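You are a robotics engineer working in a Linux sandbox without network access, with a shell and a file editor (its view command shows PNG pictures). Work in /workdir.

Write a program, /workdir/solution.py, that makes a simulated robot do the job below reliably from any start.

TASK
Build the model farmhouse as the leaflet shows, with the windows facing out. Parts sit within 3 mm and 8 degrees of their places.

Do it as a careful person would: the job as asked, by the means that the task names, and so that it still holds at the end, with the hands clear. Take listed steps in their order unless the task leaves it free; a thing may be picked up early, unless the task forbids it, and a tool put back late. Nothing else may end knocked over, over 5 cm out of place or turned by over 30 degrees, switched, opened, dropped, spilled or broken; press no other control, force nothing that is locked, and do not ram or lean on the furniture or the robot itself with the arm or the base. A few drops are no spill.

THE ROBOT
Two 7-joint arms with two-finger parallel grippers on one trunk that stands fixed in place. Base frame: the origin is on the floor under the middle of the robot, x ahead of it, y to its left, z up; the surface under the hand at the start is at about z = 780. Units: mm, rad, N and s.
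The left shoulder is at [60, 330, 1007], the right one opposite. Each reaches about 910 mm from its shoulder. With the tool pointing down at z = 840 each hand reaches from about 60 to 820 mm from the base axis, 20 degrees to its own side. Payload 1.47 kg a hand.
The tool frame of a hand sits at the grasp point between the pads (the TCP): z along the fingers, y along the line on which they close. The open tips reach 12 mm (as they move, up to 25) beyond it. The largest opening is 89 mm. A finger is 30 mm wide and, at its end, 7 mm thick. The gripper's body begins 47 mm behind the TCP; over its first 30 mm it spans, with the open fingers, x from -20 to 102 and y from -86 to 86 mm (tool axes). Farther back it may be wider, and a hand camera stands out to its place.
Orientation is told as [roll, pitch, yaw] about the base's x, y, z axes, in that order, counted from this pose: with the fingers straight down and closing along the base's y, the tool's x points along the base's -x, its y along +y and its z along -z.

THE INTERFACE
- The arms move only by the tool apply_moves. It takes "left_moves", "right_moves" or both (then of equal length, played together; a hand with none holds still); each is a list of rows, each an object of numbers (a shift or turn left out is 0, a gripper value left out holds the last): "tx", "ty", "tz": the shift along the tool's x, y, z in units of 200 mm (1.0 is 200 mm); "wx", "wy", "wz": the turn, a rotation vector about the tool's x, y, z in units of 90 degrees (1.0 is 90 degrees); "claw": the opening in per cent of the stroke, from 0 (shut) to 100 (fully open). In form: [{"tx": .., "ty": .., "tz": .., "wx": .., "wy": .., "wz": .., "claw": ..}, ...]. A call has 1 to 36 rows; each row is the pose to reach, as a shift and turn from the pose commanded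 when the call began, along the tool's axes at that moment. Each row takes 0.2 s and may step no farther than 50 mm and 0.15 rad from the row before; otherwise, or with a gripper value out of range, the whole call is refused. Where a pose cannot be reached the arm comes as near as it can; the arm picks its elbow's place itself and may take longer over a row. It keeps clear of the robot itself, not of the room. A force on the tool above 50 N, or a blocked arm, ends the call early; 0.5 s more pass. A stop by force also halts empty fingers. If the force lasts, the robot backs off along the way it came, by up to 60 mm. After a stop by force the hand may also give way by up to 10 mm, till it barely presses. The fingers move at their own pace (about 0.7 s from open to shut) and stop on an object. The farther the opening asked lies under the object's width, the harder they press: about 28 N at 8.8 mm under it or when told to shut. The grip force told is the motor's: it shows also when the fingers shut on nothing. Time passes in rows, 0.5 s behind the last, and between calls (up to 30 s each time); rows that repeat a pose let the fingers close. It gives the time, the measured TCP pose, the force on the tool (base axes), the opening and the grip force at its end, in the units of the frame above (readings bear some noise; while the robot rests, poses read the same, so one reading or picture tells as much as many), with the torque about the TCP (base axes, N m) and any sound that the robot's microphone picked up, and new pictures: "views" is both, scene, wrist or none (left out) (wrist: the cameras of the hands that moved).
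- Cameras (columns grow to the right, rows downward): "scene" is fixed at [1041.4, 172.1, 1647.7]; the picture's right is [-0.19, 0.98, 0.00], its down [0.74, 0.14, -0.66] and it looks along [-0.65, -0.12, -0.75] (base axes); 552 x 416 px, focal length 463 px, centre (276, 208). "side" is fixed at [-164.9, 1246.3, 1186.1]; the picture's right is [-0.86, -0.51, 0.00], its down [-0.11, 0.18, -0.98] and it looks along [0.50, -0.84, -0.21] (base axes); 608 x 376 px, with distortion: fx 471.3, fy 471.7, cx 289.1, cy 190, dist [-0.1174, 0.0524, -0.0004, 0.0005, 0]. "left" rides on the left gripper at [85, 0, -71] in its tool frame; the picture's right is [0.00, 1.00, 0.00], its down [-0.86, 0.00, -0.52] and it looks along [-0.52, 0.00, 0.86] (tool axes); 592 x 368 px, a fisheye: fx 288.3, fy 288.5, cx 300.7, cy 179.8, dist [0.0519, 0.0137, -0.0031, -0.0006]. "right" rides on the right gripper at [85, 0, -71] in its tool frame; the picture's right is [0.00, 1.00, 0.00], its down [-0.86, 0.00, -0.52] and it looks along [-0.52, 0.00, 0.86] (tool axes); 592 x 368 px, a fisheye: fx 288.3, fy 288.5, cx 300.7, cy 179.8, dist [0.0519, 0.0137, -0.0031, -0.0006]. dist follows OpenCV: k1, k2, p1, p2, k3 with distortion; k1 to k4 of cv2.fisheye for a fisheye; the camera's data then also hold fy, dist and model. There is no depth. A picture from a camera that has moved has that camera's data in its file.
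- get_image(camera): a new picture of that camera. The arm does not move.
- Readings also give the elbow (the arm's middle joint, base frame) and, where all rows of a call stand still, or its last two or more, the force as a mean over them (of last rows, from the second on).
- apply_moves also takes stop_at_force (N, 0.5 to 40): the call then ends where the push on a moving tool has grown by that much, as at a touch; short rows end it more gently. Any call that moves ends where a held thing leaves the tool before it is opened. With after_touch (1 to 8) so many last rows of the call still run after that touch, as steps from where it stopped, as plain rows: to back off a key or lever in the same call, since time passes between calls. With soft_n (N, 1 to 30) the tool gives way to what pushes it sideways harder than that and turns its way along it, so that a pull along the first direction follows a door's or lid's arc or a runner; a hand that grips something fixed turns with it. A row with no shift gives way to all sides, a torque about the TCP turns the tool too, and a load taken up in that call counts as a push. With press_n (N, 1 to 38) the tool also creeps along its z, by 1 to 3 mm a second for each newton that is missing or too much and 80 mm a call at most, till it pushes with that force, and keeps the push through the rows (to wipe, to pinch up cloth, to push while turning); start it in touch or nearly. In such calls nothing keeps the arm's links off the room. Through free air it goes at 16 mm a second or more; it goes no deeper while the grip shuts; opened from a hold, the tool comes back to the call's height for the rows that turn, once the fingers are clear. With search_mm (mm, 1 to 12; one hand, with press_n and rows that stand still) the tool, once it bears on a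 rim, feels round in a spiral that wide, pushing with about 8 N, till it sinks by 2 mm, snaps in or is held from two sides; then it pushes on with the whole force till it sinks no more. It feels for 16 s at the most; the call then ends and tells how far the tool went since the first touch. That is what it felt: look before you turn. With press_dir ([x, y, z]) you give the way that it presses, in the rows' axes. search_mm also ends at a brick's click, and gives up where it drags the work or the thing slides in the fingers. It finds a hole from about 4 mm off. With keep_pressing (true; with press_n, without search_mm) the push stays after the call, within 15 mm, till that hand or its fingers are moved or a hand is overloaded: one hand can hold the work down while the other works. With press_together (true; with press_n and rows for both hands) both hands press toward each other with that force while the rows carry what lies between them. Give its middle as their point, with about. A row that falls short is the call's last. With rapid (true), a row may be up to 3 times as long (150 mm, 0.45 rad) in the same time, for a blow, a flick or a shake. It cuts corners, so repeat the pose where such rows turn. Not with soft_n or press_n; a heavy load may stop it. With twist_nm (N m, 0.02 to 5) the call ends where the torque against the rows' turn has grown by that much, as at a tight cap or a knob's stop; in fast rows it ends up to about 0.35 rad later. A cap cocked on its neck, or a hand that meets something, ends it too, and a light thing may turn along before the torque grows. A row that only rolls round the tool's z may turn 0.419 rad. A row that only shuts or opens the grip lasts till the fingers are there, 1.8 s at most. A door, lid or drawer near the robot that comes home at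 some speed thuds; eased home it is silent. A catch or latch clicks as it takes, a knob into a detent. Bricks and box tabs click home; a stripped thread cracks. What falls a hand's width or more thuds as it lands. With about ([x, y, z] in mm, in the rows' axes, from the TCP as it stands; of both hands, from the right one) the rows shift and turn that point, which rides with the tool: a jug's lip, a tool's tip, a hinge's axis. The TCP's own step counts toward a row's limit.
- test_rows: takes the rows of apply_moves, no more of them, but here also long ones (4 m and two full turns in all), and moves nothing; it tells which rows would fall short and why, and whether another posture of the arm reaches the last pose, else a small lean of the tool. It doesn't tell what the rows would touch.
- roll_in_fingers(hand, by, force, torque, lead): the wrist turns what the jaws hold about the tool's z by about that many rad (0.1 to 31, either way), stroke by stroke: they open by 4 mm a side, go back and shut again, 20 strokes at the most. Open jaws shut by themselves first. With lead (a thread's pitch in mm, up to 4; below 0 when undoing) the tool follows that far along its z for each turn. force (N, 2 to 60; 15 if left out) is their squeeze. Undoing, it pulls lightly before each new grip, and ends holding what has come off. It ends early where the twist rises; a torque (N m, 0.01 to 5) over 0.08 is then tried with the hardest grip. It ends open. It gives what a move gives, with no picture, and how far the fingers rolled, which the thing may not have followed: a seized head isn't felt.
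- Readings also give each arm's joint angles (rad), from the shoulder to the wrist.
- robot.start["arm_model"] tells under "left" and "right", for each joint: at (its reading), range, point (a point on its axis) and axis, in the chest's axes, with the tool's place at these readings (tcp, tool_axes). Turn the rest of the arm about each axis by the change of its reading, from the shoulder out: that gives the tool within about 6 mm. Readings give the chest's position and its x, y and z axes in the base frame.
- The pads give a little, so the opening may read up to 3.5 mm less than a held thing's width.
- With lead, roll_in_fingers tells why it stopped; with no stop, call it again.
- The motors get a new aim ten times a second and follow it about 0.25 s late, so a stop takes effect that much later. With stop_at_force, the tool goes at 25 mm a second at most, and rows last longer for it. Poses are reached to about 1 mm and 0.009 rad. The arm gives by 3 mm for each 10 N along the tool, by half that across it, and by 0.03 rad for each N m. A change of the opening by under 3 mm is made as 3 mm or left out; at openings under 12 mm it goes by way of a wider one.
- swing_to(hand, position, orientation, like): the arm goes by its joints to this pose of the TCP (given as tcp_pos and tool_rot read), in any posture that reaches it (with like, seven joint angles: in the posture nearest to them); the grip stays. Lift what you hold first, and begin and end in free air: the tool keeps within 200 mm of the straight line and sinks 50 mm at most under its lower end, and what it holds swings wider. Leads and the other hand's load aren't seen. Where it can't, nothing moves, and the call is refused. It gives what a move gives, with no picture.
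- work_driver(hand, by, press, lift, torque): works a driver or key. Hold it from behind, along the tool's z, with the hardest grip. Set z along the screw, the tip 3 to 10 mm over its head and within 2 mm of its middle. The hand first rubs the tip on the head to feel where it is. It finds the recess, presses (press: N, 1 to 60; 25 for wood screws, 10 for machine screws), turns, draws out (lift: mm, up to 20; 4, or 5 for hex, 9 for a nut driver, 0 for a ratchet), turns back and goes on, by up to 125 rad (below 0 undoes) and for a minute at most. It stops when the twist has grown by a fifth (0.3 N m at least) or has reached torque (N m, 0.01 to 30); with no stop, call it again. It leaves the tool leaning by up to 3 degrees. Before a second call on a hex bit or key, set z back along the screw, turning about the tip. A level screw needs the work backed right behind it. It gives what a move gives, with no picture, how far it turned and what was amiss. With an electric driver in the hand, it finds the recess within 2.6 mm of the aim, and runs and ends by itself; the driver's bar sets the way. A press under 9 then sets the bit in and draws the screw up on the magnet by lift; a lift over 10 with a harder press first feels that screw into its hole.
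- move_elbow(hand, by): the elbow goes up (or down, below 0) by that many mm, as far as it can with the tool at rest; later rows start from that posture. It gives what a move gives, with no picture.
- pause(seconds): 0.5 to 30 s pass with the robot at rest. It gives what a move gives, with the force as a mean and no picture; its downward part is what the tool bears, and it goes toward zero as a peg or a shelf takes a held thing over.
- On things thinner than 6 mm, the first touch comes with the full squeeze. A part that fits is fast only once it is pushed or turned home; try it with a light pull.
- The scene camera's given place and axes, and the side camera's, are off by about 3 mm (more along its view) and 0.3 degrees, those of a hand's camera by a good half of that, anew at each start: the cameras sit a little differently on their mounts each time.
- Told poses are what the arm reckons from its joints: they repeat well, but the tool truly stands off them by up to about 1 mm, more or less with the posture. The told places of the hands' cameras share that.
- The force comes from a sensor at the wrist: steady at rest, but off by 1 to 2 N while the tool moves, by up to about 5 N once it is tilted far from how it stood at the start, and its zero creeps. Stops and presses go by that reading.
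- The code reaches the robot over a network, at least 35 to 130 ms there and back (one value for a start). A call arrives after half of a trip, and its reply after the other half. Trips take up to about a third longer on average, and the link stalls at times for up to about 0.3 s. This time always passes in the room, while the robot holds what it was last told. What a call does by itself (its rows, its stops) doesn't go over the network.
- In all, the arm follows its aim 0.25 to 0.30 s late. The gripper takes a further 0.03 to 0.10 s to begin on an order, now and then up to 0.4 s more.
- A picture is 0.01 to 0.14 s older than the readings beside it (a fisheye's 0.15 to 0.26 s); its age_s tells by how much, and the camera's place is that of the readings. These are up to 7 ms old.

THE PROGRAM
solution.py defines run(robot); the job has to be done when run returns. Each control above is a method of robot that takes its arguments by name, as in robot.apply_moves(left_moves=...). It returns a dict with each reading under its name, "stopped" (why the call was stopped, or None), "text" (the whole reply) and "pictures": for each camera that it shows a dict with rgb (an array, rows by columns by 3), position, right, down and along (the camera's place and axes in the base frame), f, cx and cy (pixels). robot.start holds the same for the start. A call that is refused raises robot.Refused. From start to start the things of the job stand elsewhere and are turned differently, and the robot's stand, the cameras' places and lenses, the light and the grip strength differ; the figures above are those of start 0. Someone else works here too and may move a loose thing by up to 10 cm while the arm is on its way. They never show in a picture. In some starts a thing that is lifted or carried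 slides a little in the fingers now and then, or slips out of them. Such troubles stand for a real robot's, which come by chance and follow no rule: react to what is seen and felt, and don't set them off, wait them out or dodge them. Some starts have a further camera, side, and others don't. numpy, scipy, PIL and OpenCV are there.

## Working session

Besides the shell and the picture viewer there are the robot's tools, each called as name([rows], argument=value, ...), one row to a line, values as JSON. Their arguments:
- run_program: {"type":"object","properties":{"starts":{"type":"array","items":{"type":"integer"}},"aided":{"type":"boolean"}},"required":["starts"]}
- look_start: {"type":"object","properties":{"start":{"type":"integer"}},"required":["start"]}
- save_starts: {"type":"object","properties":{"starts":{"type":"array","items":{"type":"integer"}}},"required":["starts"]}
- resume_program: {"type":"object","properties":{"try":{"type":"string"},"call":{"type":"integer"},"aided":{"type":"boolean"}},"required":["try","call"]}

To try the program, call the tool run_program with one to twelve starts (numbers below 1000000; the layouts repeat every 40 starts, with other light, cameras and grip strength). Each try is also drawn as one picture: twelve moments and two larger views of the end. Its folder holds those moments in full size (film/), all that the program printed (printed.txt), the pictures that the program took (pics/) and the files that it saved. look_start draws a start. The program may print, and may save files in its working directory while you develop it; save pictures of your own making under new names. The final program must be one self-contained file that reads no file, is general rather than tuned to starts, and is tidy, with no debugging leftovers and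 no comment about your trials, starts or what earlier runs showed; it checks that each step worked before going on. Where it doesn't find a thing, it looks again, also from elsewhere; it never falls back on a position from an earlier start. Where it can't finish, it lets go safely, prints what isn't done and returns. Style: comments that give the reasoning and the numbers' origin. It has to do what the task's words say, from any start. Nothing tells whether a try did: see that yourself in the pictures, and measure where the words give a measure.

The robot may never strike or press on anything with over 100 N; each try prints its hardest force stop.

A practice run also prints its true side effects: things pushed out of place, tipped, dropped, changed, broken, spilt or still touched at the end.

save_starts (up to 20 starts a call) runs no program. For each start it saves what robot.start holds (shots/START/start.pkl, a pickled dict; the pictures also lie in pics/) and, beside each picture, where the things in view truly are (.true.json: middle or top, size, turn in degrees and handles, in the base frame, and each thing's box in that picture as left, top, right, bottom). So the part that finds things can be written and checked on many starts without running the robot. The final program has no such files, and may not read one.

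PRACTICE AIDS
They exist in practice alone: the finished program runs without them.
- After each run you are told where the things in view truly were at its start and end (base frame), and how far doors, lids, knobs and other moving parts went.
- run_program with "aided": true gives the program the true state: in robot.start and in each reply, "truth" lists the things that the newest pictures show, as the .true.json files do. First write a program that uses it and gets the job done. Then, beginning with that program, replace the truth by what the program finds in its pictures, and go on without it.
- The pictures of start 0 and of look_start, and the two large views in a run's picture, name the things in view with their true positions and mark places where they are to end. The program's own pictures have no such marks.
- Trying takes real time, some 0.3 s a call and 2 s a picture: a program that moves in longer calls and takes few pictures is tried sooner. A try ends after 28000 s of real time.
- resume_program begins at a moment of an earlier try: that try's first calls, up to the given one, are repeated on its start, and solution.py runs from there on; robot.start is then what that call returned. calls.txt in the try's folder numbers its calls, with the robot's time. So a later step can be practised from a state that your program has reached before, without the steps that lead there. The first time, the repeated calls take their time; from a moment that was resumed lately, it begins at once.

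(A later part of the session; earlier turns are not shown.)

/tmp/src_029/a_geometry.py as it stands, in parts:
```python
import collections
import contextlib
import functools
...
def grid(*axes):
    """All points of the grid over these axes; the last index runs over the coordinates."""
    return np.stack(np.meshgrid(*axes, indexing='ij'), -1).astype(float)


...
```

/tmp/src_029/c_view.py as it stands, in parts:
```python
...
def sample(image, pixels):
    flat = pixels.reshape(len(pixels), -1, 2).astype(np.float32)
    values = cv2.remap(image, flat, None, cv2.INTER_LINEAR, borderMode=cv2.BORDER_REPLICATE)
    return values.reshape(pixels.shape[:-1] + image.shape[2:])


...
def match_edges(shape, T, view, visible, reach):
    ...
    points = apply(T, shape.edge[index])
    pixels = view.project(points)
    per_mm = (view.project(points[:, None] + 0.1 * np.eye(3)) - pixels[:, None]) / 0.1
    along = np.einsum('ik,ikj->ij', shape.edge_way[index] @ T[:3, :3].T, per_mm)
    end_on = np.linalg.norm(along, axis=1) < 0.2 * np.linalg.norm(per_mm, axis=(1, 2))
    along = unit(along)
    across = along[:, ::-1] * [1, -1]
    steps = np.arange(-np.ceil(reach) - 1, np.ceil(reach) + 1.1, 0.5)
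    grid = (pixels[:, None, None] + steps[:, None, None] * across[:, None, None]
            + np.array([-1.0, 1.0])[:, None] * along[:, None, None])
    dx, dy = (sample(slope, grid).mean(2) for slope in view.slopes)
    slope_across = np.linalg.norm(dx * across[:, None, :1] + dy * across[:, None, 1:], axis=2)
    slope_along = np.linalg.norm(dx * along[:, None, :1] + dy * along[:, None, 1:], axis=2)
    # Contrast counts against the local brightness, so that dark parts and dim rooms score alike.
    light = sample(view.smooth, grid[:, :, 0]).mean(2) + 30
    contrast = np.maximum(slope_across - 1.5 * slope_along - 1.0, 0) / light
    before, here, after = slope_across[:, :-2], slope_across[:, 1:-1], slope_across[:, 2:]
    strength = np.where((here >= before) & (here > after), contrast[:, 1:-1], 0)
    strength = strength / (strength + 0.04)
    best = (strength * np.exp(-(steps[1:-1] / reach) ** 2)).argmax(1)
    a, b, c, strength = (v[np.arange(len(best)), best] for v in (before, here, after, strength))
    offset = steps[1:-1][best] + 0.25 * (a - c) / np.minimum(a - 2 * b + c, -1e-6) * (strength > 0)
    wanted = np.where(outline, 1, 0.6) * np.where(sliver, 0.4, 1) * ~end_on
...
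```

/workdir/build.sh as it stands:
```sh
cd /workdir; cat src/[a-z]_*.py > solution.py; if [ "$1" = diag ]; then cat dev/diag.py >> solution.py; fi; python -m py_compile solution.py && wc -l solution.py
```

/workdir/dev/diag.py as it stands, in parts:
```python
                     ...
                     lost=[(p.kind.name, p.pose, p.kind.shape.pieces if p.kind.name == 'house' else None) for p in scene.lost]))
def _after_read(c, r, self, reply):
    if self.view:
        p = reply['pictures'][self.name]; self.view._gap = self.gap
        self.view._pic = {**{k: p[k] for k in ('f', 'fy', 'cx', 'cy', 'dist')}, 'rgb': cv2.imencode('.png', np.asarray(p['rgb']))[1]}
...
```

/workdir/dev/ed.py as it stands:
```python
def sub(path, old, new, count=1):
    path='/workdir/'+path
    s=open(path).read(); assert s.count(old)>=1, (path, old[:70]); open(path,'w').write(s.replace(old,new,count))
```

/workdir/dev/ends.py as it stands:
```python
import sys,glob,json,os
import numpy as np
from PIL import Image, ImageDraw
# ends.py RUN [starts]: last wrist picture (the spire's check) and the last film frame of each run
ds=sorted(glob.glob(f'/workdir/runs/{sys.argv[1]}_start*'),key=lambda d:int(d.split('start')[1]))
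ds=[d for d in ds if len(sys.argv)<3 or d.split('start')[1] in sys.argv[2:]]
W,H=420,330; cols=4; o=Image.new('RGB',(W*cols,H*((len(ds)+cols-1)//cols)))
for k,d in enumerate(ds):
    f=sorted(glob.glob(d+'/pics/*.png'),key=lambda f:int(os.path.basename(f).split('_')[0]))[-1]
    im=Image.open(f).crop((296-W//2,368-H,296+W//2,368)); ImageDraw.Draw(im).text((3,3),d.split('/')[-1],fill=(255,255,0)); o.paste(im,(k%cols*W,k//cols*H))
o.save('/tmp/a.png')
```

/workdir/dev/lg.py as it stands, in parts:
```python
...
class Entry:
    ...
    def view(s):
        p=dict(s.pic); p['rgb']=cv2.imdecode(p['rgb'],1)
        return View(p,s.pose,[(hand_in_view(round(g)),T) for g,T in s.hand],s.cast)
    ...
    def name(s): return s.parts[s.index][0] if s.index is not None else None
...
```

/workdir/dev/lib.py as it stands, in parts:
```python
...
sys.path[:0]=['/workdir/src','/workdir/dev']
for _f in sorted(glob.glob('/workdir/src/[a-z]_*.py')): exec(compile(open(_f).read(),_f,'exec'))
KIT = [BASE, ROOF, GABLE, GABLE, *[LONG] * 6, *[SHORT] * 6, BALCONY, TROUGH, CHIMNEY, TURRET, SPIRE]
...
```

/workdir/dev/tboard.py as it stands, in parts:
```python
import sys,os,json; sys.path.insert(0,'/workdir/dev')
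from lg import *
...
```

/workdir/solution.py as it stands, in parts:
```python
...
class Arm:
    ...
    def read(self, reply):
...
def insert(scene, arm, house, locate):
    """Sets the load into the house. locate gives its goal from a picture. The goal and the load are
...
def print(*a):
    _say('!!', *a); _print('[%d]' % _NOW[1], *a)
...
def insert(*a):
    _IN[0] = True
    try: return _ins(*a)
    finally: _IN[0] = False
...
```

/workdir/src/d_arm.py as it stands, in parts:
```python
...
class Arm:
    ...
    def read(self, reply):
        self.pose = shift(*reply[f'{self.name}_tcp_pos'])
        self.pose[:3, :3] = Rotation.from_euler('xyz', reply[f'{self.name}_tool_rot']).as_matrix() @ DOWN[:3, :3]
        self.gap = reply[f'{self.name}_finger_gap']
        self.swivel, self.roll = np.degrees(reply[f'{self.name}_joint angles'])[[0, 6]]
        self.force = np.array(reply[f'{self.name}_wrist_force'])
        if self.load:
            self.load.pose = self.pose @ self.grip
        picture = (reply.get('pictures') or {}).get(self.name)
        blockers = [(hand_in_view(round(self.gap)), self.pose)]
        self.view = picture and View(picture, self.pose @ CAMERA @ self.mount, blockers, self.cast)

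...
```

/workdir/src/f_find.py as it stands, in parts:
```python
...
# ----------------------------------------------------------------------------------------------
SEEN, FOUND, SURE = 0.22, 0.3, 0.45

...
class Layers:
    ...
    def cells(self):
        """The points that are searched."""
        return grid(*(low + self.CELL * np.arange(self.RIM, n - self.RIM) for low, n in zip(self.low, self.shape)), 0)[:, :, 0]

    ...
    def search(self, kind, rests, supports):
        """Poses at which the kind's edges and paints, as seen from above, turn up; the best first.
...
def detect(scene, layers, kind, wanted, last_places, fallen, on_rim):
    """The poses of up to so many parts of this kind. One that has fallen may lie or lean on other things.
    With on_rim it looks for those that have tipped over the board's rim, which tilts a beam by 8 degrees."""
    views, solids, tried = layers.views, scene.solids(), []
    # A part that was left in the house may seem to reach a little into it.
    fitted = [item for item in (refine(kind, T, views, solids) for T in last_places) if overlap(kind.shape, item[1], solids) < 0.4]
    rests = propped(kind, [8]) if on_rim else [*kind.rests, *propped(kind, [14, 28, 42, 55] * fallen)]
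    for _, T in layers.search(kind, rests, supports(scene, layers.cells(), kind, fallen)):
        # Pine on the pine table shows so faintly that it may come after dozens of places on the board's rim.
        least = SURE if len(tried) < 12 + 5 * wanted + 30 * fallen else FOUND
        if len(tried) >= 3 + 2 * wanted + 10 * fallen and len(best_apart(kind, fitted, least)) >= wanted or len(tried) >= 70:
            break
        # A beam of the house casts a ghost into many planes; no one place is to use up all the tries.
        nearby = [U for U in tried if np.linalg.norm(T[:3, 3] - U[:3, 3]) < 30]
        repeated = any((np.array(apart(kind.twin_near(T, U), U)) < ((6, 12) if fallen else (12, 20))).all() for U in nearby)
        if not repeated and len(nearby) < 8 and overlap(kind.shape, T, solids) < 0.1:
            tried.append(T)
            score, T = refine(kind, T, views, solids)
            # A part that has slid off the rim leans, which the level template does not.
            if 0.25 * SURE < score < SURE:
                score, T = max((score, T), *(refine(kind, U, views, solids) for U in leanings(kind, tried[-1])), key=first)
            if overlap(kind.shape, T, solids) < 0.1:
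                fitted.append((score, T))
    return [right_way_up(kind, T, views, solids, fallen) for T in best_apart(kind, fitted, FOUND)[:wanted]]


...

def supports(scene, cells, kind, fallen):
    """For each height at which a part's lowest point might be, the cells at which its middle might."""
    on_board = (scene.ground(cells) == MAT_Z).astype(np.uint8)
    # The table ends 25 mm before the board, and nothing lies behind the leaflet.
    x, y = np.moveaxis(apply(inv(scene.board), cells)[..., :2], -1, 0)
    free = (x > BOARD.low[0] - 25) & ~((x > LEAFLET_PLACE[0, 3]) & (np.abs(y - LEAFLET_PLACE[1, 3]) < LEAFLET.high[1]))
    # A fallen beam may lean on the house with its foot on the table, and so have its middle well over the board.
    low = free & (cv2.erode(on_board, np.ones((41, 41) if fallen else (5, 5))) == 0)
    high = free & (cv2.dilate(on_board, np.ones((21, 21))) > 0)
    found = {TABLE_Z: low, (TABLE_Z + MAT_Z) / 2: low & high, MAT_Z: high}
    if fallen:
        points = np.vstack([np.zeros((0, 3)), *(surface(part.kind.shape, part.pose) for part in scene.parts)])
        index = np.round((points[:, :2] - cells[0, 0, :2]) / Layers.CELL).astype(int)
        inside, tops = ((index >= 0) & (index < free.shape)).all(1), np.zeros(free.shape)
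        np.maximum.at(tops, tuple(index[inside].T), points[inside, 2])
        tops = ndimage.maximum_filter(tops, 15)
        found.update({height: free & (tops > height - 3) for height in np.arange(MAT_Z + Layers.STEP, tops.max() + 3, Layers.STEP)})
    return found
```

```bash
cd /workdir && cat > /tmp/e.py <<'E'
import sys,re,glob; sys.path.insert(0,'/workdir/dev')
from ed import sub
sub('src/a_geometry.py', "import collections\n", '''"""Builds the model farmhouse as its leaflet shows.

The hand cameras survey the board, and shape models of the parts are fitted to the edges in their
pictures. For each step of the leaflet a grasp is chosen that suits both where a part lies and where
it goes; a part that is out of reach or the wrong way up is first laid elsewhere or handed over.
Over the house one picture measures both the load and its place, and the last millimetres go by feel.
A step counts as done once the touch and a further picture agree that the part is seated. Whatever
slips or is moved is searched for again.
"""
import collections
''')
sub('src/c_view.py', "    grid = (pixels[:, None, None]", "    probes = (pixels[:, None, None]")
sub('src/c_view.py', "            + np.array([-1.0, 1.0])[:, None] * along", "              + np.array([-1.0, 1.0])[:, None] * along")
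sub('src/c_view.py', "sample(slope, grid)", "sample(slope, probes)")
sub('src/c_view.py', "sample(view.smooth, grid[:, :, 0])", "sample(view.smooth, probes[:, :, 0])")
sub('src/f_find.py', "SEEN, FOUND, SURE = 0.22, 0.3, 0.45", "# The agreement (see there) that confirms a known part, that accepts a new one, and that ends the search for it.\nSEEN, FOUND, SURE = 0.22, 0.3, 0.45")
files=sorted(glob.glob('/workdir/src/[a-z]_*.py'))
for k,f in enumerate(files):
    s=re.sub(r'\n{4,}','\n\n\n',open(f).read()).strip('\n')+'\n'
    open(f,'w').write(('\n\n' if k else '')+s)
E
python /tmp/e.py && bash build.sh && cat > dev/lint.py <<'E'
import ast,re,collections
src=open('/workdir/solution.py').read(); tree=ast.parse(src)
used=collections.Counter(n.id for n in ast.walk(tree) if isinstance(n,ast.Name) and isinstance(n.ctx,ast.Load))
attrs=collections.Counter(n.attr for n in ast.walk(tree) if isinstance(n,ast.Attribute) and isinstance(n.ctx,ast.Load))
for n in tree.body:
    names=[n.name] if isinstance(n,(ast.FunctionDef,ast.ClassDef)) else [a.asname or a.name for a in n.names] if isinstance(n,(ast.Import,ast.ImportFrom)) else [x.id for x in ast.walk(n) if isinstance(x,ast.Name) and isinstance(x.ctx,ast.Store)]
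    for x in names:
        if not used[x] and x not in('run','_'): print('unused',x)
    if isinstance(n,ast.ClassDef):
        for m in n.body:
            if isinstance(m,ast.FunctionDef) and not m.name.startswith('__') and not attrs[m.name]: print('unused method',m.name)
for n in ast.walk(tree):
    if isinstance(n,ast.Attribute) and isinstance(n.ctx,ast.Store) and not attrs[n.attr]: print('unused attr',n.attr)
    if isinstance(n,ast.FunctionDef):
        st={x.id for x in ast.walk(n) if isinstance(x,ast.Name) and isinstance(x.ctx,ast.Store)}|{a.arg for a in n.args.args}
        ld={x.id for x in ast.walk(n) if isinstance(x,ast.Name) and isinstance(x.ctx,ast.Load)}
        for x in st-ld-{'_','self'}: print('unused local',n.name,x)
print('longest line',max(map(len,src.splitlines())),'| triple blanks',len(re.findall(r'\n{4,}',src)))
for k,l in enumerate(src.splitlines(),1):
    if re.search(r'\bopen\(|pickle|truth|TODO|debug|trial|practice|\bstarts? \d|print\(',l): print(k,l.strip()[:140])
E
python dev/lint.py; python -c "import solution" && echo import ok
```

```text
2051 solution.py
unused local supports kind
unused attr force
longest line 153 | triple blanks 0
2022 print(trouble)
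2035 print(trouble)
2049 print(f'Not done: {failure}. Still to be set in: {", ".join(kind.name for kind in builder.wanted)}.')
import ok
```

```bash
cd /workdir && cat > /tmp/e.py <<'E'
import sys; sys.path.insert(0,'/workdir/dev')
from ed import sub
sub('src/f_find.py', "supports(scene, layers.cells(), kind, fallen)", "supports(scene, layers.cells(), fallen)")
sub('src/f_find.py', "def supports(scene, cells, kind, fallen):", "def supports(scene, cells, fallen):")
sub('src/d_arm.py', "        self.force = np.array(reply[f'{self.name}_wrist_force'])\n", "")
sub('dev/diag.py', "def _after_read(c, r, self, reply):\n", "def _after_read(c, r, self, reply):\n    self.force = np.array(reply[f'{self.name}_wrist_force'])\n")
E
python /tmp/e.py && bash build.sh && python dev/lint.py && python /tmp/m.py | tail -5 && cp solution.py /tmp/solution_clean1.py && tail -12 solution.py
```

```text
2050 solution.py
longest line 153 | triple blanks 0
2021 print(trouble)
2034 print(trouble)
2048 print(f'Not done: {failure}. Still to be set in: {", ".join(kind.name for kind in builder.wanted)}.')
find rss 277 peak 383
26.218584682 []
freed rss 277 peak 383
plans rss 279 peak 383
turret rss 277 peak 383
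    return LONG if kind is WINDOW else kind


def run(robot):
    cv2.setNumThreads(1)
    builder = Builder(robot)
    try:
        builder.build()
    except Failure as failure:
        print(f'Not done: {failure}. Still to be set in: {", ".join(kind.name for kind in builder.wanted)}.')
    finally:
        builder.finish()
```

run_program(starts=[30,31,32,33,34,35])

```text
start 30: the program ran to its end; ended at 1028 s after 561 calls; force stops 0; side effects: none; picture: runs/034_start30/film.png
truly, at the start (base frame, mm): farmhouse base middle [501.0, -50.0, 817.0], turned -90.0 degrees; model balcony middle [365.0, -105.0, 800.0], turned 124.0 degrees; model water trough middle [362.0, 45.0, 798.0], turned 115.0 degrees; long beam middle [432.0, 387.0, 798.0], turned 169.0 degrees; long beam middle [412.0, 344.0, 798.0], turned 0.0 degrees; short beam middle [412.0, 221.0, 798.0], turned 0.0 degrees; short beam middle [412.0, 180.0, 798.0], turned 0.0 degrees; window beam middle [586.0, 308.0, 798.0], turned -174.0 degrees; window beam middle [521.0, 170.0, 798.0], turned -90.0 degrees; short beam middle [412.0, 139.0, 798.0], turned 0.0 degrees; short beam middle [412.0, 98.0, 798.0], turned 0.0 degrees; long beam middle [412.0, 303.0, 798.0], turned 0.0 degrees; long beam middle [412.0, 262.0, 798.0], turned 0.0 degrees; short beam middle [595.0, 407.0, 798.0], turned -70.0 degrees; short beam middle [607.0, 233.0, 798.0], turned 150.0 degrees; model gable middle [365.0, -425.0, 809.0], turned -90.0 degrees
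truly, at the end (base frame, mm): farmhouse base middle [501.0, -50.0, 817.0], turned -90.0 degrees; model balcony middle [456.0, -50.0, 848.0], turned -90.0 degrees; model water trough middle [463.0, -130.0, 805.0], turned 90.0 degrees; long beam middle [479.0, -50.0, 846.0], turned 90.0 degrees; long beam middle [479.0, -49.0, 881.0], turned -90.0 degrees; short beam middle [515.0, -4.0, 873.0], turned 0.0 degrees; short beam middle [516.0, -96.0, 873.0], turned 0.0 degrees; window beam middle [552.0, -49.0, 864.0], turned 90.0 degrees; window beam middle [478.0, -50.0, 864.0], turned -89.0 degrees; short beam middle [515.0, -3.0, 855.0], turned 0.0 degrees; short beam middle [515.0, -95.0, 855.0], turned 0.0 degrees; long beam middle [551.0, -49.0, 881.0], turned -90.0 degrees; long beam middle [551.0, -50.0, 846.0], turned -90.0 degrees; short beam middle [516.0, -95.0, 890.0], turned 180.0 degrees; short beam middle [516.0, -3.0, 890.0], turned 180.0 degrees; model gable middle [552.0, -50.0, 911.0], turned -90.0 degrees
the fingers have no room to set the balcony in as they hold it
the left arm was stopped (stopped in row 4 (left hand): the held thing left the tool; the commanded pose is now the measured one)

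start 31: the program ran to its end; ended at 1023 s after 480 calls; force stops 0; side effects: none; picture: runs/034_start31/film.png
truly, at the start (base frame, mm): farmhouse base middle [510.0, 3.0, 817.0], turned 80.0 degrees; model balcony middle [398.0, -188.0, 800.0], turned 75.0 degrees; model water trough middle [386.0, 38.0, 798.0], turned -170.0 degrees; long beam middle [462.0, 435.0, 798.0], turned 0.0 degrees; long beam middle [486.0, 402.0, 798.0], turned -2.0 degrees; short beam middle [462.0, 271.0, 798.0], turned 0.0 degrees; short beam middle [462.0, 230.0, 798.0], turned 0.0 degrees; window beam middle [571.0, 385.0, 798.0], turned -90.0 degrees; window beam middle [571.0, 220.0, 798.0], turned -90.0 degrees; short beam middle [462.0, 189.0, 798.0], turned 0.0 degrees; short beam middle [462.0, 148.0, 798.0], turned 0.0 degrees; long beam middle [462.0, 353.0, 798.0], turned 0.0 degrees; long beam middle [462.0, 312.0, 798.0], turned 0.0 degrees; short beam middle [665.0, 458.0, 796.0], turned 40.0 degrees; short beam middle [620.0, 220.0, 798.0], turned -90.0 degrees; model gable middle [415.0, -375.0, 809.0], turned -90.0 degrees
truly, at the end (base frame, mm): farmhouse base middle [510.0, 2.0, 817.0], turned 80.0 degrees; model balcony middle [553.0, -5.0, 848.0], turned 80.0 degrees; model water trough middle [561.0, 74.0, 805.0], turned -99.0 degrees; long beam middle [461.0, 11.0, 881.0], turned -99.0 degrees; long beam middle [532.0, -2.0, 881.0], turned -100.0 degrees; short beam middle [489.0, -41.0, 873.0], turned -10.0 degrees; short beam middle [504.0, 50.0, 855.0], turned -9.0 degrees; window beam middle [460.0, 11.0, 864.0], turned -99.0 degrees; window beam middle [532.0, -2.0, 864.0], turned 81.0 degrees; short beam middle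 [504.0, 50.0, 873.0], turned -10.0 degrees; short beam middle [489.0, -41.0, 855.0], turned -9.0 degrees; long beam middle [531.0, -2.0, 846.0], turned -100.0 degrees; long beam middle [460.0, 10.0, 846.0], turned -100.0 degrees; short beam middle [489.0, -41.0, 890.0], turned -9.0 degrees; short beam middle [504.0, 50.0, 890.0], turned -10.0 degrees; model gable middle [460.0, 11.0, 911.0], turned -99.0 degrees
the left arm was stopped (stopped in row 4 (left hand): the held thing left the tool; the commanded pose is now the measured one)

start 32: the program ran to its end; ended at 1051 s after 488 calls; force stops 0; side effects: none; picture: runs/034_start32/film.png
truly, at the start (base frame, mm): farmhouse base middle [401.0, -50.0, 817.0], turned -90.0 degrees; model balcony middle [438.0, -263.0, 800.0], turned 27.0 degrees; model water trough middle [255.0, -75.0, 798.0], turned 31.0 degrees; long beam middle [312.0, 385.0, 798.0], turned 0.0 degrees; long beam middle [312.0, 344.0, 798.0], turned 0.0 degrees; short beam middle [312.0, 221.0, 798.0], turned 0.0 degrees; short beam middle [312.0, 180.0, 798.0], turned 0.0 degrees; window beam middle [421.0, 335.0, 798.0], turned -90.0 degrees; window beam middle [421.0, 170.0, 798.0], turned -90.0 degrees; short beam middle [312.0, 139.0, 798.0], turned 0.0 degrees; short beam middle [285.0, -204.0, 798.0], turned 176.0 degrees; long beam middle [312.0, 303.0, 798.0], turned 0.0 degrees; long beam middle [312.0, 262.0, 798.0], turned 0.0 degrees; short beam middle [484.0, 302.0, 798.0], turned -134.0 degrees; short beam middle [477.0, 185.0, 798.0], turned -80.0 degrees; model gable middle [265.0, -425.0, 809.0], turned -90.0 degrees
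truly, at the end (base frame, mm): farmhouse base middle [401.0, -50.0, 817.0], turned -90.0 degrees; model balcony middle [357.0, -50.0, 848.0], turned -89.0 degrees; model water trough middle [363.0, -129.0, 805.0], turned 90.0 degrees; long beam middle [380.0, -50.0, 881.0], turned -90.0 degrees; long beam middle [452.0, -50.0, 881.0], turned -90.0 degrees; short beam middle [416.0, -96.0, 855.0], turned 0.0 degrees; short beam middle [417.0, -4.0, 890.0], turned 0.0 degrees; window beam middle [453.0, -49.0, 864.0], turned 90.0 degrees; window beam middle [380.0, -49.0, 864.0], turned -90.0 degrees; short beam middle [416.0, -4.0, 855.0], turned 0.0 degrees; short beam middle [417.0, -95.0, 873.0], turned 180.0 degrees; long beam middle [452.0, -50.0, 846.0], turned -90.0 degrees; long beam middle [380.0, -50.0, 846.0], turned -90.0 degrees; short beam middle [417.0, -3.0, 873.0], turned 180.0 degrees; short beam middle [416.0, -96.0, 890.0], turned 180.0 degrees; model gable middle [453.0, -49.0, 911.0], turned -90.0 degrees
the left arm has no way to where it is needed
the left arm has no way to where it is needed
the left arm has no way to where it is needed
the left arm has no way to where it is needed
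the left arm has no way to where it is needed
the left arm has no way to where it is needed
the left arm has no way to where it is needed

start 33: the program ran to its end; ended at 988 s after 510 calls; force stops 0; side effects: none; picture: runs/034_start33/film.png
truly, at the start (base frame, mm): farmhouse base middle [401.0, -100.0, 817.0], turned -90.0 degrees; model balcony middle [260.0, -130.0, 800.0], turned -71.0 degrees; model water trough middle [275.0, -40.0, 798.0], turned -47.0 degrees; long beam middle [281.0, 353.0, 798.0], turned 155.0 degrees; long beam middle [312.0, 294.0, 798.0], turned 0.0 degrees; short beam middle [312.0, 171.0, 798.0], turned 0.0 degrees; short beam middle [312.0, 130.0, 798.0], turned 0.0 degrees; window beam middle [421.0, 285.0, 798.0], turned -90.0 degrees; window beam middle [421.0, 120.0, 798.0], turned -90.0 degrees; short beam middle [494.0, 251.0, 798.0], turned 33.0 degrees; short beam middle [286.0, 42.0, 798.0], turned 176.0 degrees; long beam middle [312.0, 253.0, 798.0], turned 0.0 degrees; long beam middle [389.0, 144.0, 798.0], turned -88.0 degrees; short beam middle [499.0, 354.0, 798.0], turned 80.0 degrees; short beam middle [470.0, 120.0, 798.0], turned -90.0 degrees; model gable middle [265.0, -475.0, 809.0], turned -90.0 degrees
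truly, at the end (base frame, mm): farmhouse base middle [401.0, -100.0, 817.0], turned -90.0 degrees; model balcony middle [357.0, -100.0, 848.0], turned -91.0 degrees; model water trough middle [363.0, -179.0, 805.0], turned -90.0 degrees; long beam middle [451.0, -100.0, 881.0], turned 90.0 degrees; long beam middle [451.0, -100.0, 846.0], turned -90.0 degrees; short beam middle [415.0, -54.0, 855.0], turned 0.0 degrees; short beam middle [416.0, -146.0, 855.0], turned 0.0 degrees; window beam middle [452.0, -100.0, 864.0], turned 90.0 degrees; window beam middle [379.0, -100.0, 864.0], turned -90.0 degrees; short beam middle [415.0, -146.0, 873.0], turned 0.0 degrees; short beam middle [415.0, -146.0, 890.0], turned -180.0 degrees; long beam middle [379.0, -100.0, 846.0], turned -90.0 degrees; long beam middle [379.0, -100.0, 881.0], turned -90.0 degrees; short beam middle [416.0, -54.0, 873.0], turned 0.0 degrees; short beam middle [416.0, -54.0, 890.0], turned -180.0 degrees; model gable middle [451.0, -100.0, 911.0], turned -90.0 degrees
the trough is no longer where it was
the left arm has no way to where it is needed
the left arm has no way to where it is needed
the left arm has no way to where it is needed
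the left arm has no way to where it is needed
the left arm has no way to where it is needed
the left arm has no way to where it is needed
the left arm has no way to where it is needed

start 34: the program ran to its end; ended at 1170 s after 994 calls; force stops 0; side effects: none; picture: runs/034_start34/film.png
truly, at the start (base frame, mm): farmhouse base middle [401.0, -150.0, 817.0], turned -90.0 degrees; model balcony middle [326.0, -317.0, 800.0], turned 27.0 degrees; model water trough middle [255.0, -228.0, 798.0], turned -172.0 degrees; long beam middle [308.0, 330.0, 787.0], turned 4.0 degrees; long beam middle [312.0, 244.0, 798.0], turned 0.0 degrees; short beam middle [312.0, 121.0, 798.0], turned 0.0 degrees; short beam middle [257.0, -102.0, 798.0], turned -96.0 degrees; window beam middle [421.0, 235.0, 798.0], turned -90.0 degrees; window beam middle [421.0, 70.0, 798.0], turned -90.0 degrees; short beam middle [312.0, 39.0, 798.0], turned 0.0 degrees; short beam middle [312.0, -2.0, 798.0], turned 0.0 degrees; long beam middle [312.0, 203.0, 798.0], turned 0.0 degrees; long beam middle [312.0, 162.0, 798.0], turned 0.0 degrees; short beam middle [526.0, 264.0, 787.0], turned -80.0 degrees; short beam middle [498.0, 116.0, 798.0], turned -139.0 degrees; model gable middle [265.0, -525.0, 809.0], turned -90.0 degrees
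truly, at the end (base frame, mm): farmhouse base middle [401.0, -150.0, 817.0], turned -90.0 degrees; model balcony middle [357.0, -150.0, 848.0], turned -90.0 degrees; model water trough middle [363.0, -229.0, 805.0], turned -90.0 degrees; long beam middle [451.0, -150.0, 881.0], turned 90.0 degrees; long beam middle [379.0, -150.0, 846.0], turned -90.0 degrees; short beam middle [415.0, -197.0, 890.0], turned 0.0 degrees; short beam middle [415.0, -104.0, 873.0], turned 0.0 degrees; window beam middle [452.0, -150.0, 864.0], turned 90.0 degrees; window beam middle [378.0, -150.0, 864.0], turned -90.0 degrees; short beam middle [415.0, -104.0, 855.0], turned 0.0 degrees; short beam middle [415.0, -196.0, 855.0], turned 0.0 degrees; long beam middle [451.0, -150.0, 846.0], turned -90.0 degrees; long beam middle [379.0, -151.0, 881.0], turned -90.0 degrees; short beam middle [416.0, -105.0, 890.0], turned 0.0 degrees; short beam middle [415.0, -196.0, 873.0], turned -180.0 degrees; model gable middle [451.0, -150.0, 911.0], turned -91.0 degrees
the fingers met something 14 mm above their grip on the short beam

start 35: the program ran to its end; ended at 954 s after 465 calls; force stops 0; side effects: none; picture: runs/034_start35/film.png
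truly, at the start (base frame, mm): farmhouse base middle [542.0, -47.0, 817.0], turned -90.0 degrees; model balcony middle [430.0, -302.0, 800.0], turned -60.0 degrees; model water trough middle [511.0, -229.0, 798.0], turned -94.0 degrees; long beam middle [452.0, 388.0, 798.0], turned 0.0 degrees; long beam middle [452.0, 347.0, 798.0], turned 0.0 degrees; short beam middle [394.0, 63.0, 798.0], turned 72.0 degrees; short beam middle [453.0, 183.0, 798.0], turned 0.0 degrees; window beam middle [571.0, 415.0, 798.0], turned 101.0 degrees; window beam middle [573.0, 257.0, 798.0], turned 91.0 degrees; short beam middle [453.0, 142.0, 798.0], turned 0.0 degrees; short beam middle [487.0, 87.0, 798.0], turned -175.0 degrees; long beam middle [452.0, 306.0, 798.0], turned 0.0 degrees; long beam middle [453.0, 265.0, 798.0], turned 0.0 degrees; short beam middle [479.0, 235.0, 798.0], turned -176.0 degrees; short beam middle [631.0, 206.0, 798.0], turned -123.0 degrees; model gable middle [406.0, -423.0, 809.0], turned -90.0 degrees
truly, at the end (base frame, mm): farmhouse base middle [542.0, -47.0, 817.0], turned -90.0 degrees; model balcony middle [498.0, -47.0, 848.0], turned -90.0 degrees; model water trough middle [504.0, -128.0, 805.0], turned -90.0 degrees; long beam middle [521.0, -47.0, 881.0], turned -90.0 degrees; long beam middle [520.0, -47.0, 846.0], turned -90.0 degrees; short beam middle [557.0, -93.0, 890.0], turned 0.0 degrees; short beam middle [557.0, -1.0, 873.0], turned 1.0 degrees; window beam middle [593.0, -47.0, 864.0], turned 90.0 degrees; window beam middle [520.0, -48.0, 864.0], turned -90.0 degrees; short beam middle [556.0, -2.0, 855.0], turned 0.0 degrees; short beam middle [557.0, -94.0, 855.0], turned 180.0 degrees; long beam middle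 [592.0, -47.0, 846.0], turned -90.0 degrees; long beam middle [593.0, -47.0, 881.0], turned -90.0 degrees; short beam middle [557.0, -1.0, 890.0], turned -180.0 degrees; short beam middle [557.0, -93.0, 873.0], turned -180.0 degrees; model gable middle [593.0, -46.0, 911.0], turned -90.0 degrees
the fingers have no room to set the window beam in as they hold it
```

```bash
cd /workdir && cmp solution.py /tmp/solution_clean1.py && echo same; rm -f /tmp/a.png; python dev/ends.py 034; ls -la /tmp/a.png; ls runs | tail -8
```

```text
same
-rw-r--r-- 1 agent agent 1034345 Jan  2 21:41 /tmp/a.png
033_start57
033_start83
034_start30
034_start31
034_start32
034_start33
034_start34
034_start35
```

View /tmp/a.png

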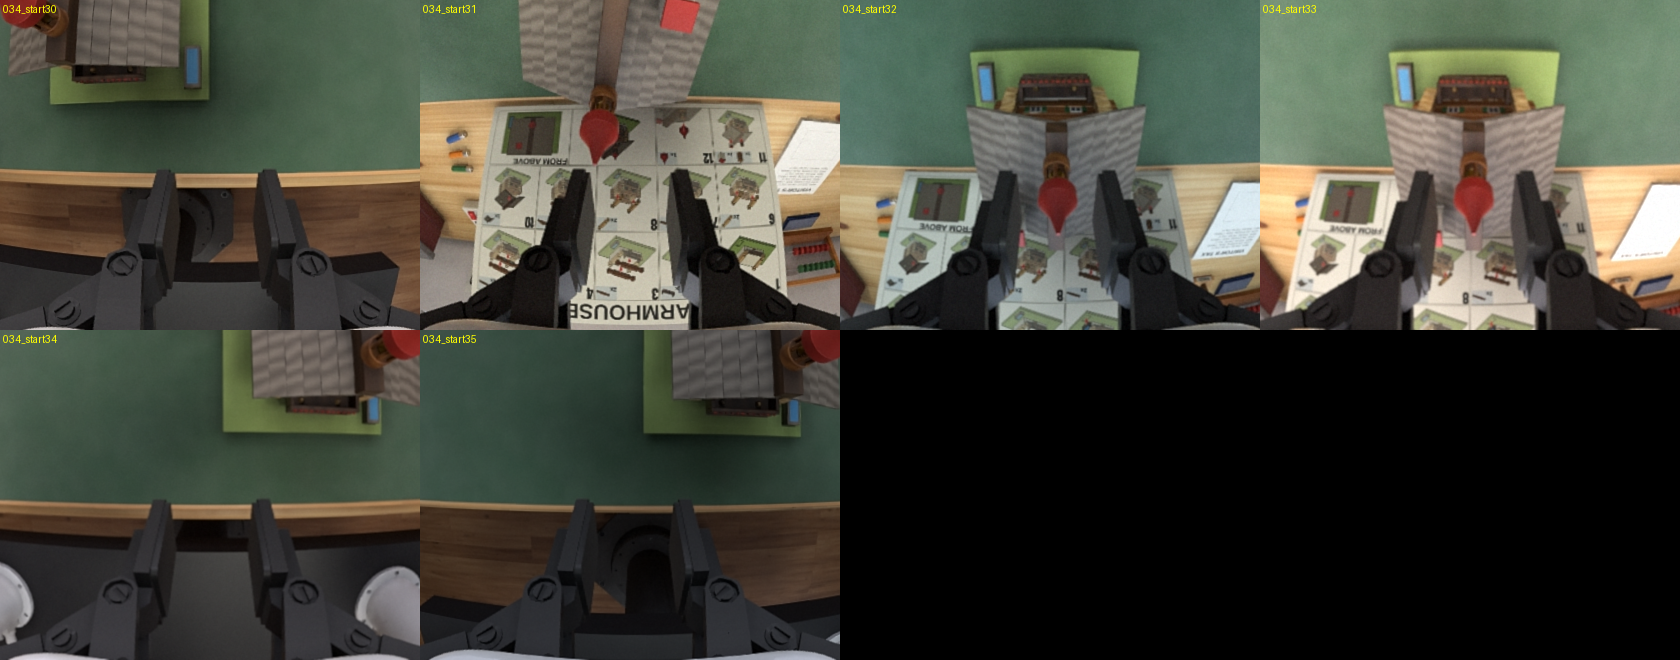

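```bash
cd /workdir && cat dev/ends.py; ls runs/034_start30 runs/034_start30/film; cat runs/034_start30/printed.txt | tail -30
```

```text
import sys,glob,json,os
import numpy as np
from PIL import Image, ImageDraw
# ends.py RUN [starts]: last wrist picture (the spire's check) and the last film frame of each run
ds=sorted(glob.glob(f'/workdir/runs/{sys.argv[1]}_start*'),key=lambda d:int(d.split('start')[1]))
ds=[d for d in ds if len(sys.argv)<3 or d.split('start')[1] in sys.argv[2:]]
W,H=420,330; cols=4; o=Image.new('RGB',(W*cols,H*((len(ds)+cols-1)//cols)))
for k,d in enumerate(ds):
    f=sorted(glob.glob(d+'/pics/*.png'),key=lambda f:int(os.path.basename(f).split('_')[0]))[-1]
    im=Image.open(f).crop((296-W//2,368-H,296+W//2,368)); ImageDraw.Draw(im).text((3,3),d.split('/')[-1],fill=(255,255,0)); o.paste(im,(k%cols*W,k//cols*H))
o.save('/tmp/a.png')
runs/034_start30:
calls.txt
film
film.png
pics
printed.txt
solution.py

runs/034_start30/film:
00_0s.png
01_29s.png
02_96s.png
03_124s.png
04_179s.png
05_241s.png
06_338s.png
07_424s.png
08_590s.png
09_731s.png
10_949s.png
11_1028s.png
the fingers have no room to set the balcony in as they hold it
the left arm was stopped (stopped in row 4 (left hand): the held thing left the tool; the commanded pose is now the measured one)
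```

View /workdir/runs/034_start30/film.png

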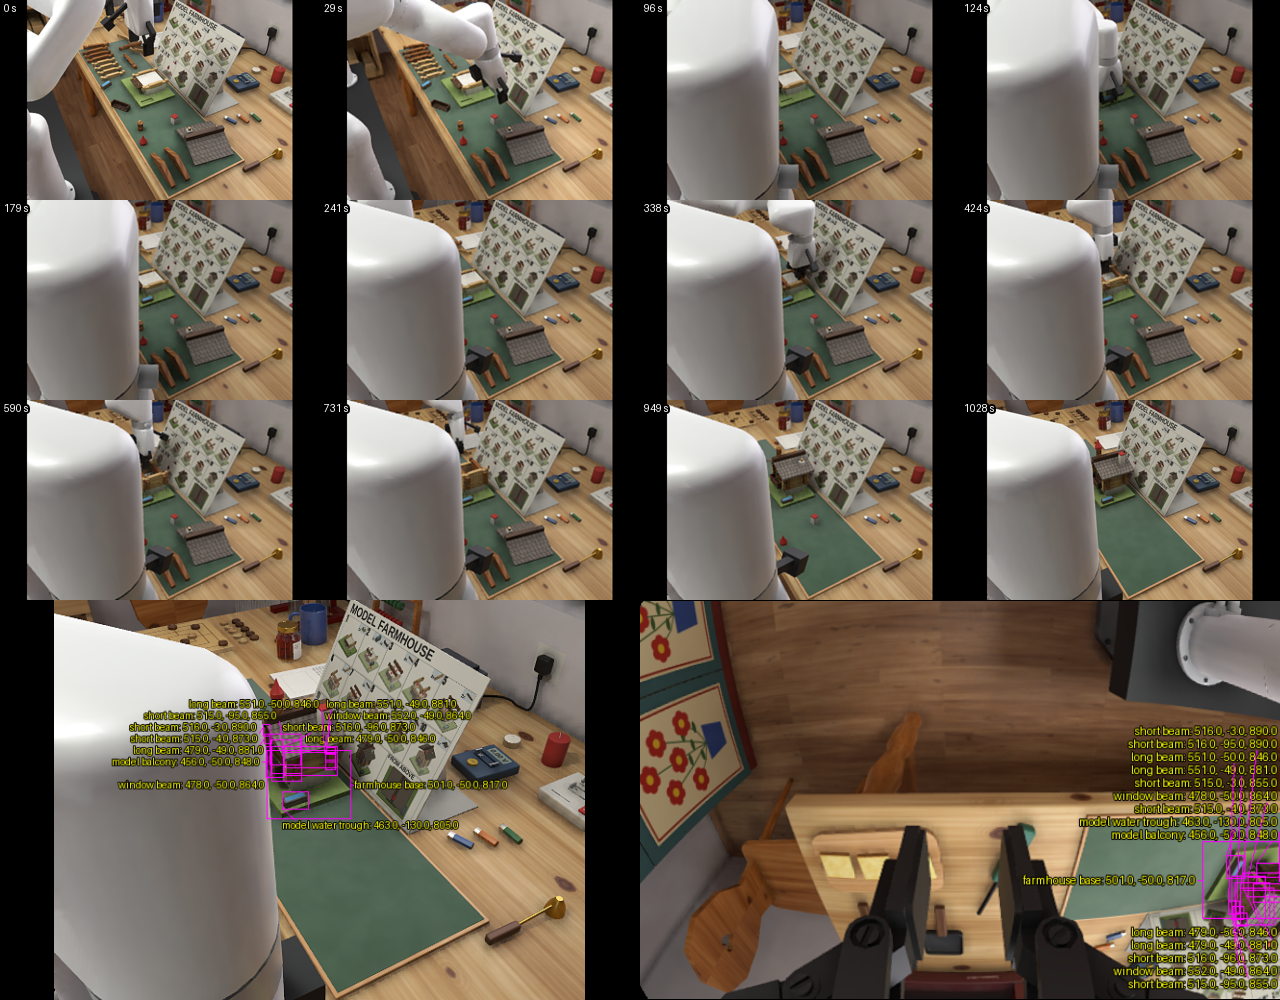

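```bash
cd /workdir && cat > dev/lastfilm.py <<'EOF'
import sys,glob,os
from PIL import Image, ImageDraw
ds=sorted(glob.glob(f'/workdir/runs/{sys.argv[1]}_start*'),key=lambda d:int(d.split('start')[1]))
ims=[Image.open(sorted(glob.glob(d+'/film/*.png'))[-1]).convert('RGB') for d in ds]
W=max(i.width for i in ims);H=max(i.height for i in ims);cols=3
o=Image.new('RGB',(W*cols,H*((len(ds)+cols-1)//cols)))
for k,(d,im) in enumerate(zip(ds,ims)):
    ImageDraw.Draw(im).text((3,3),d.split('/')[-1],fill=(255,255,0)); o.paste(im,(k%cols*W,k//cols*H))
o.save('/tmp/b.png'); print(o.size)
EOF
python dev/lastfilm.py 034
```

```text
(1920, 800)
```

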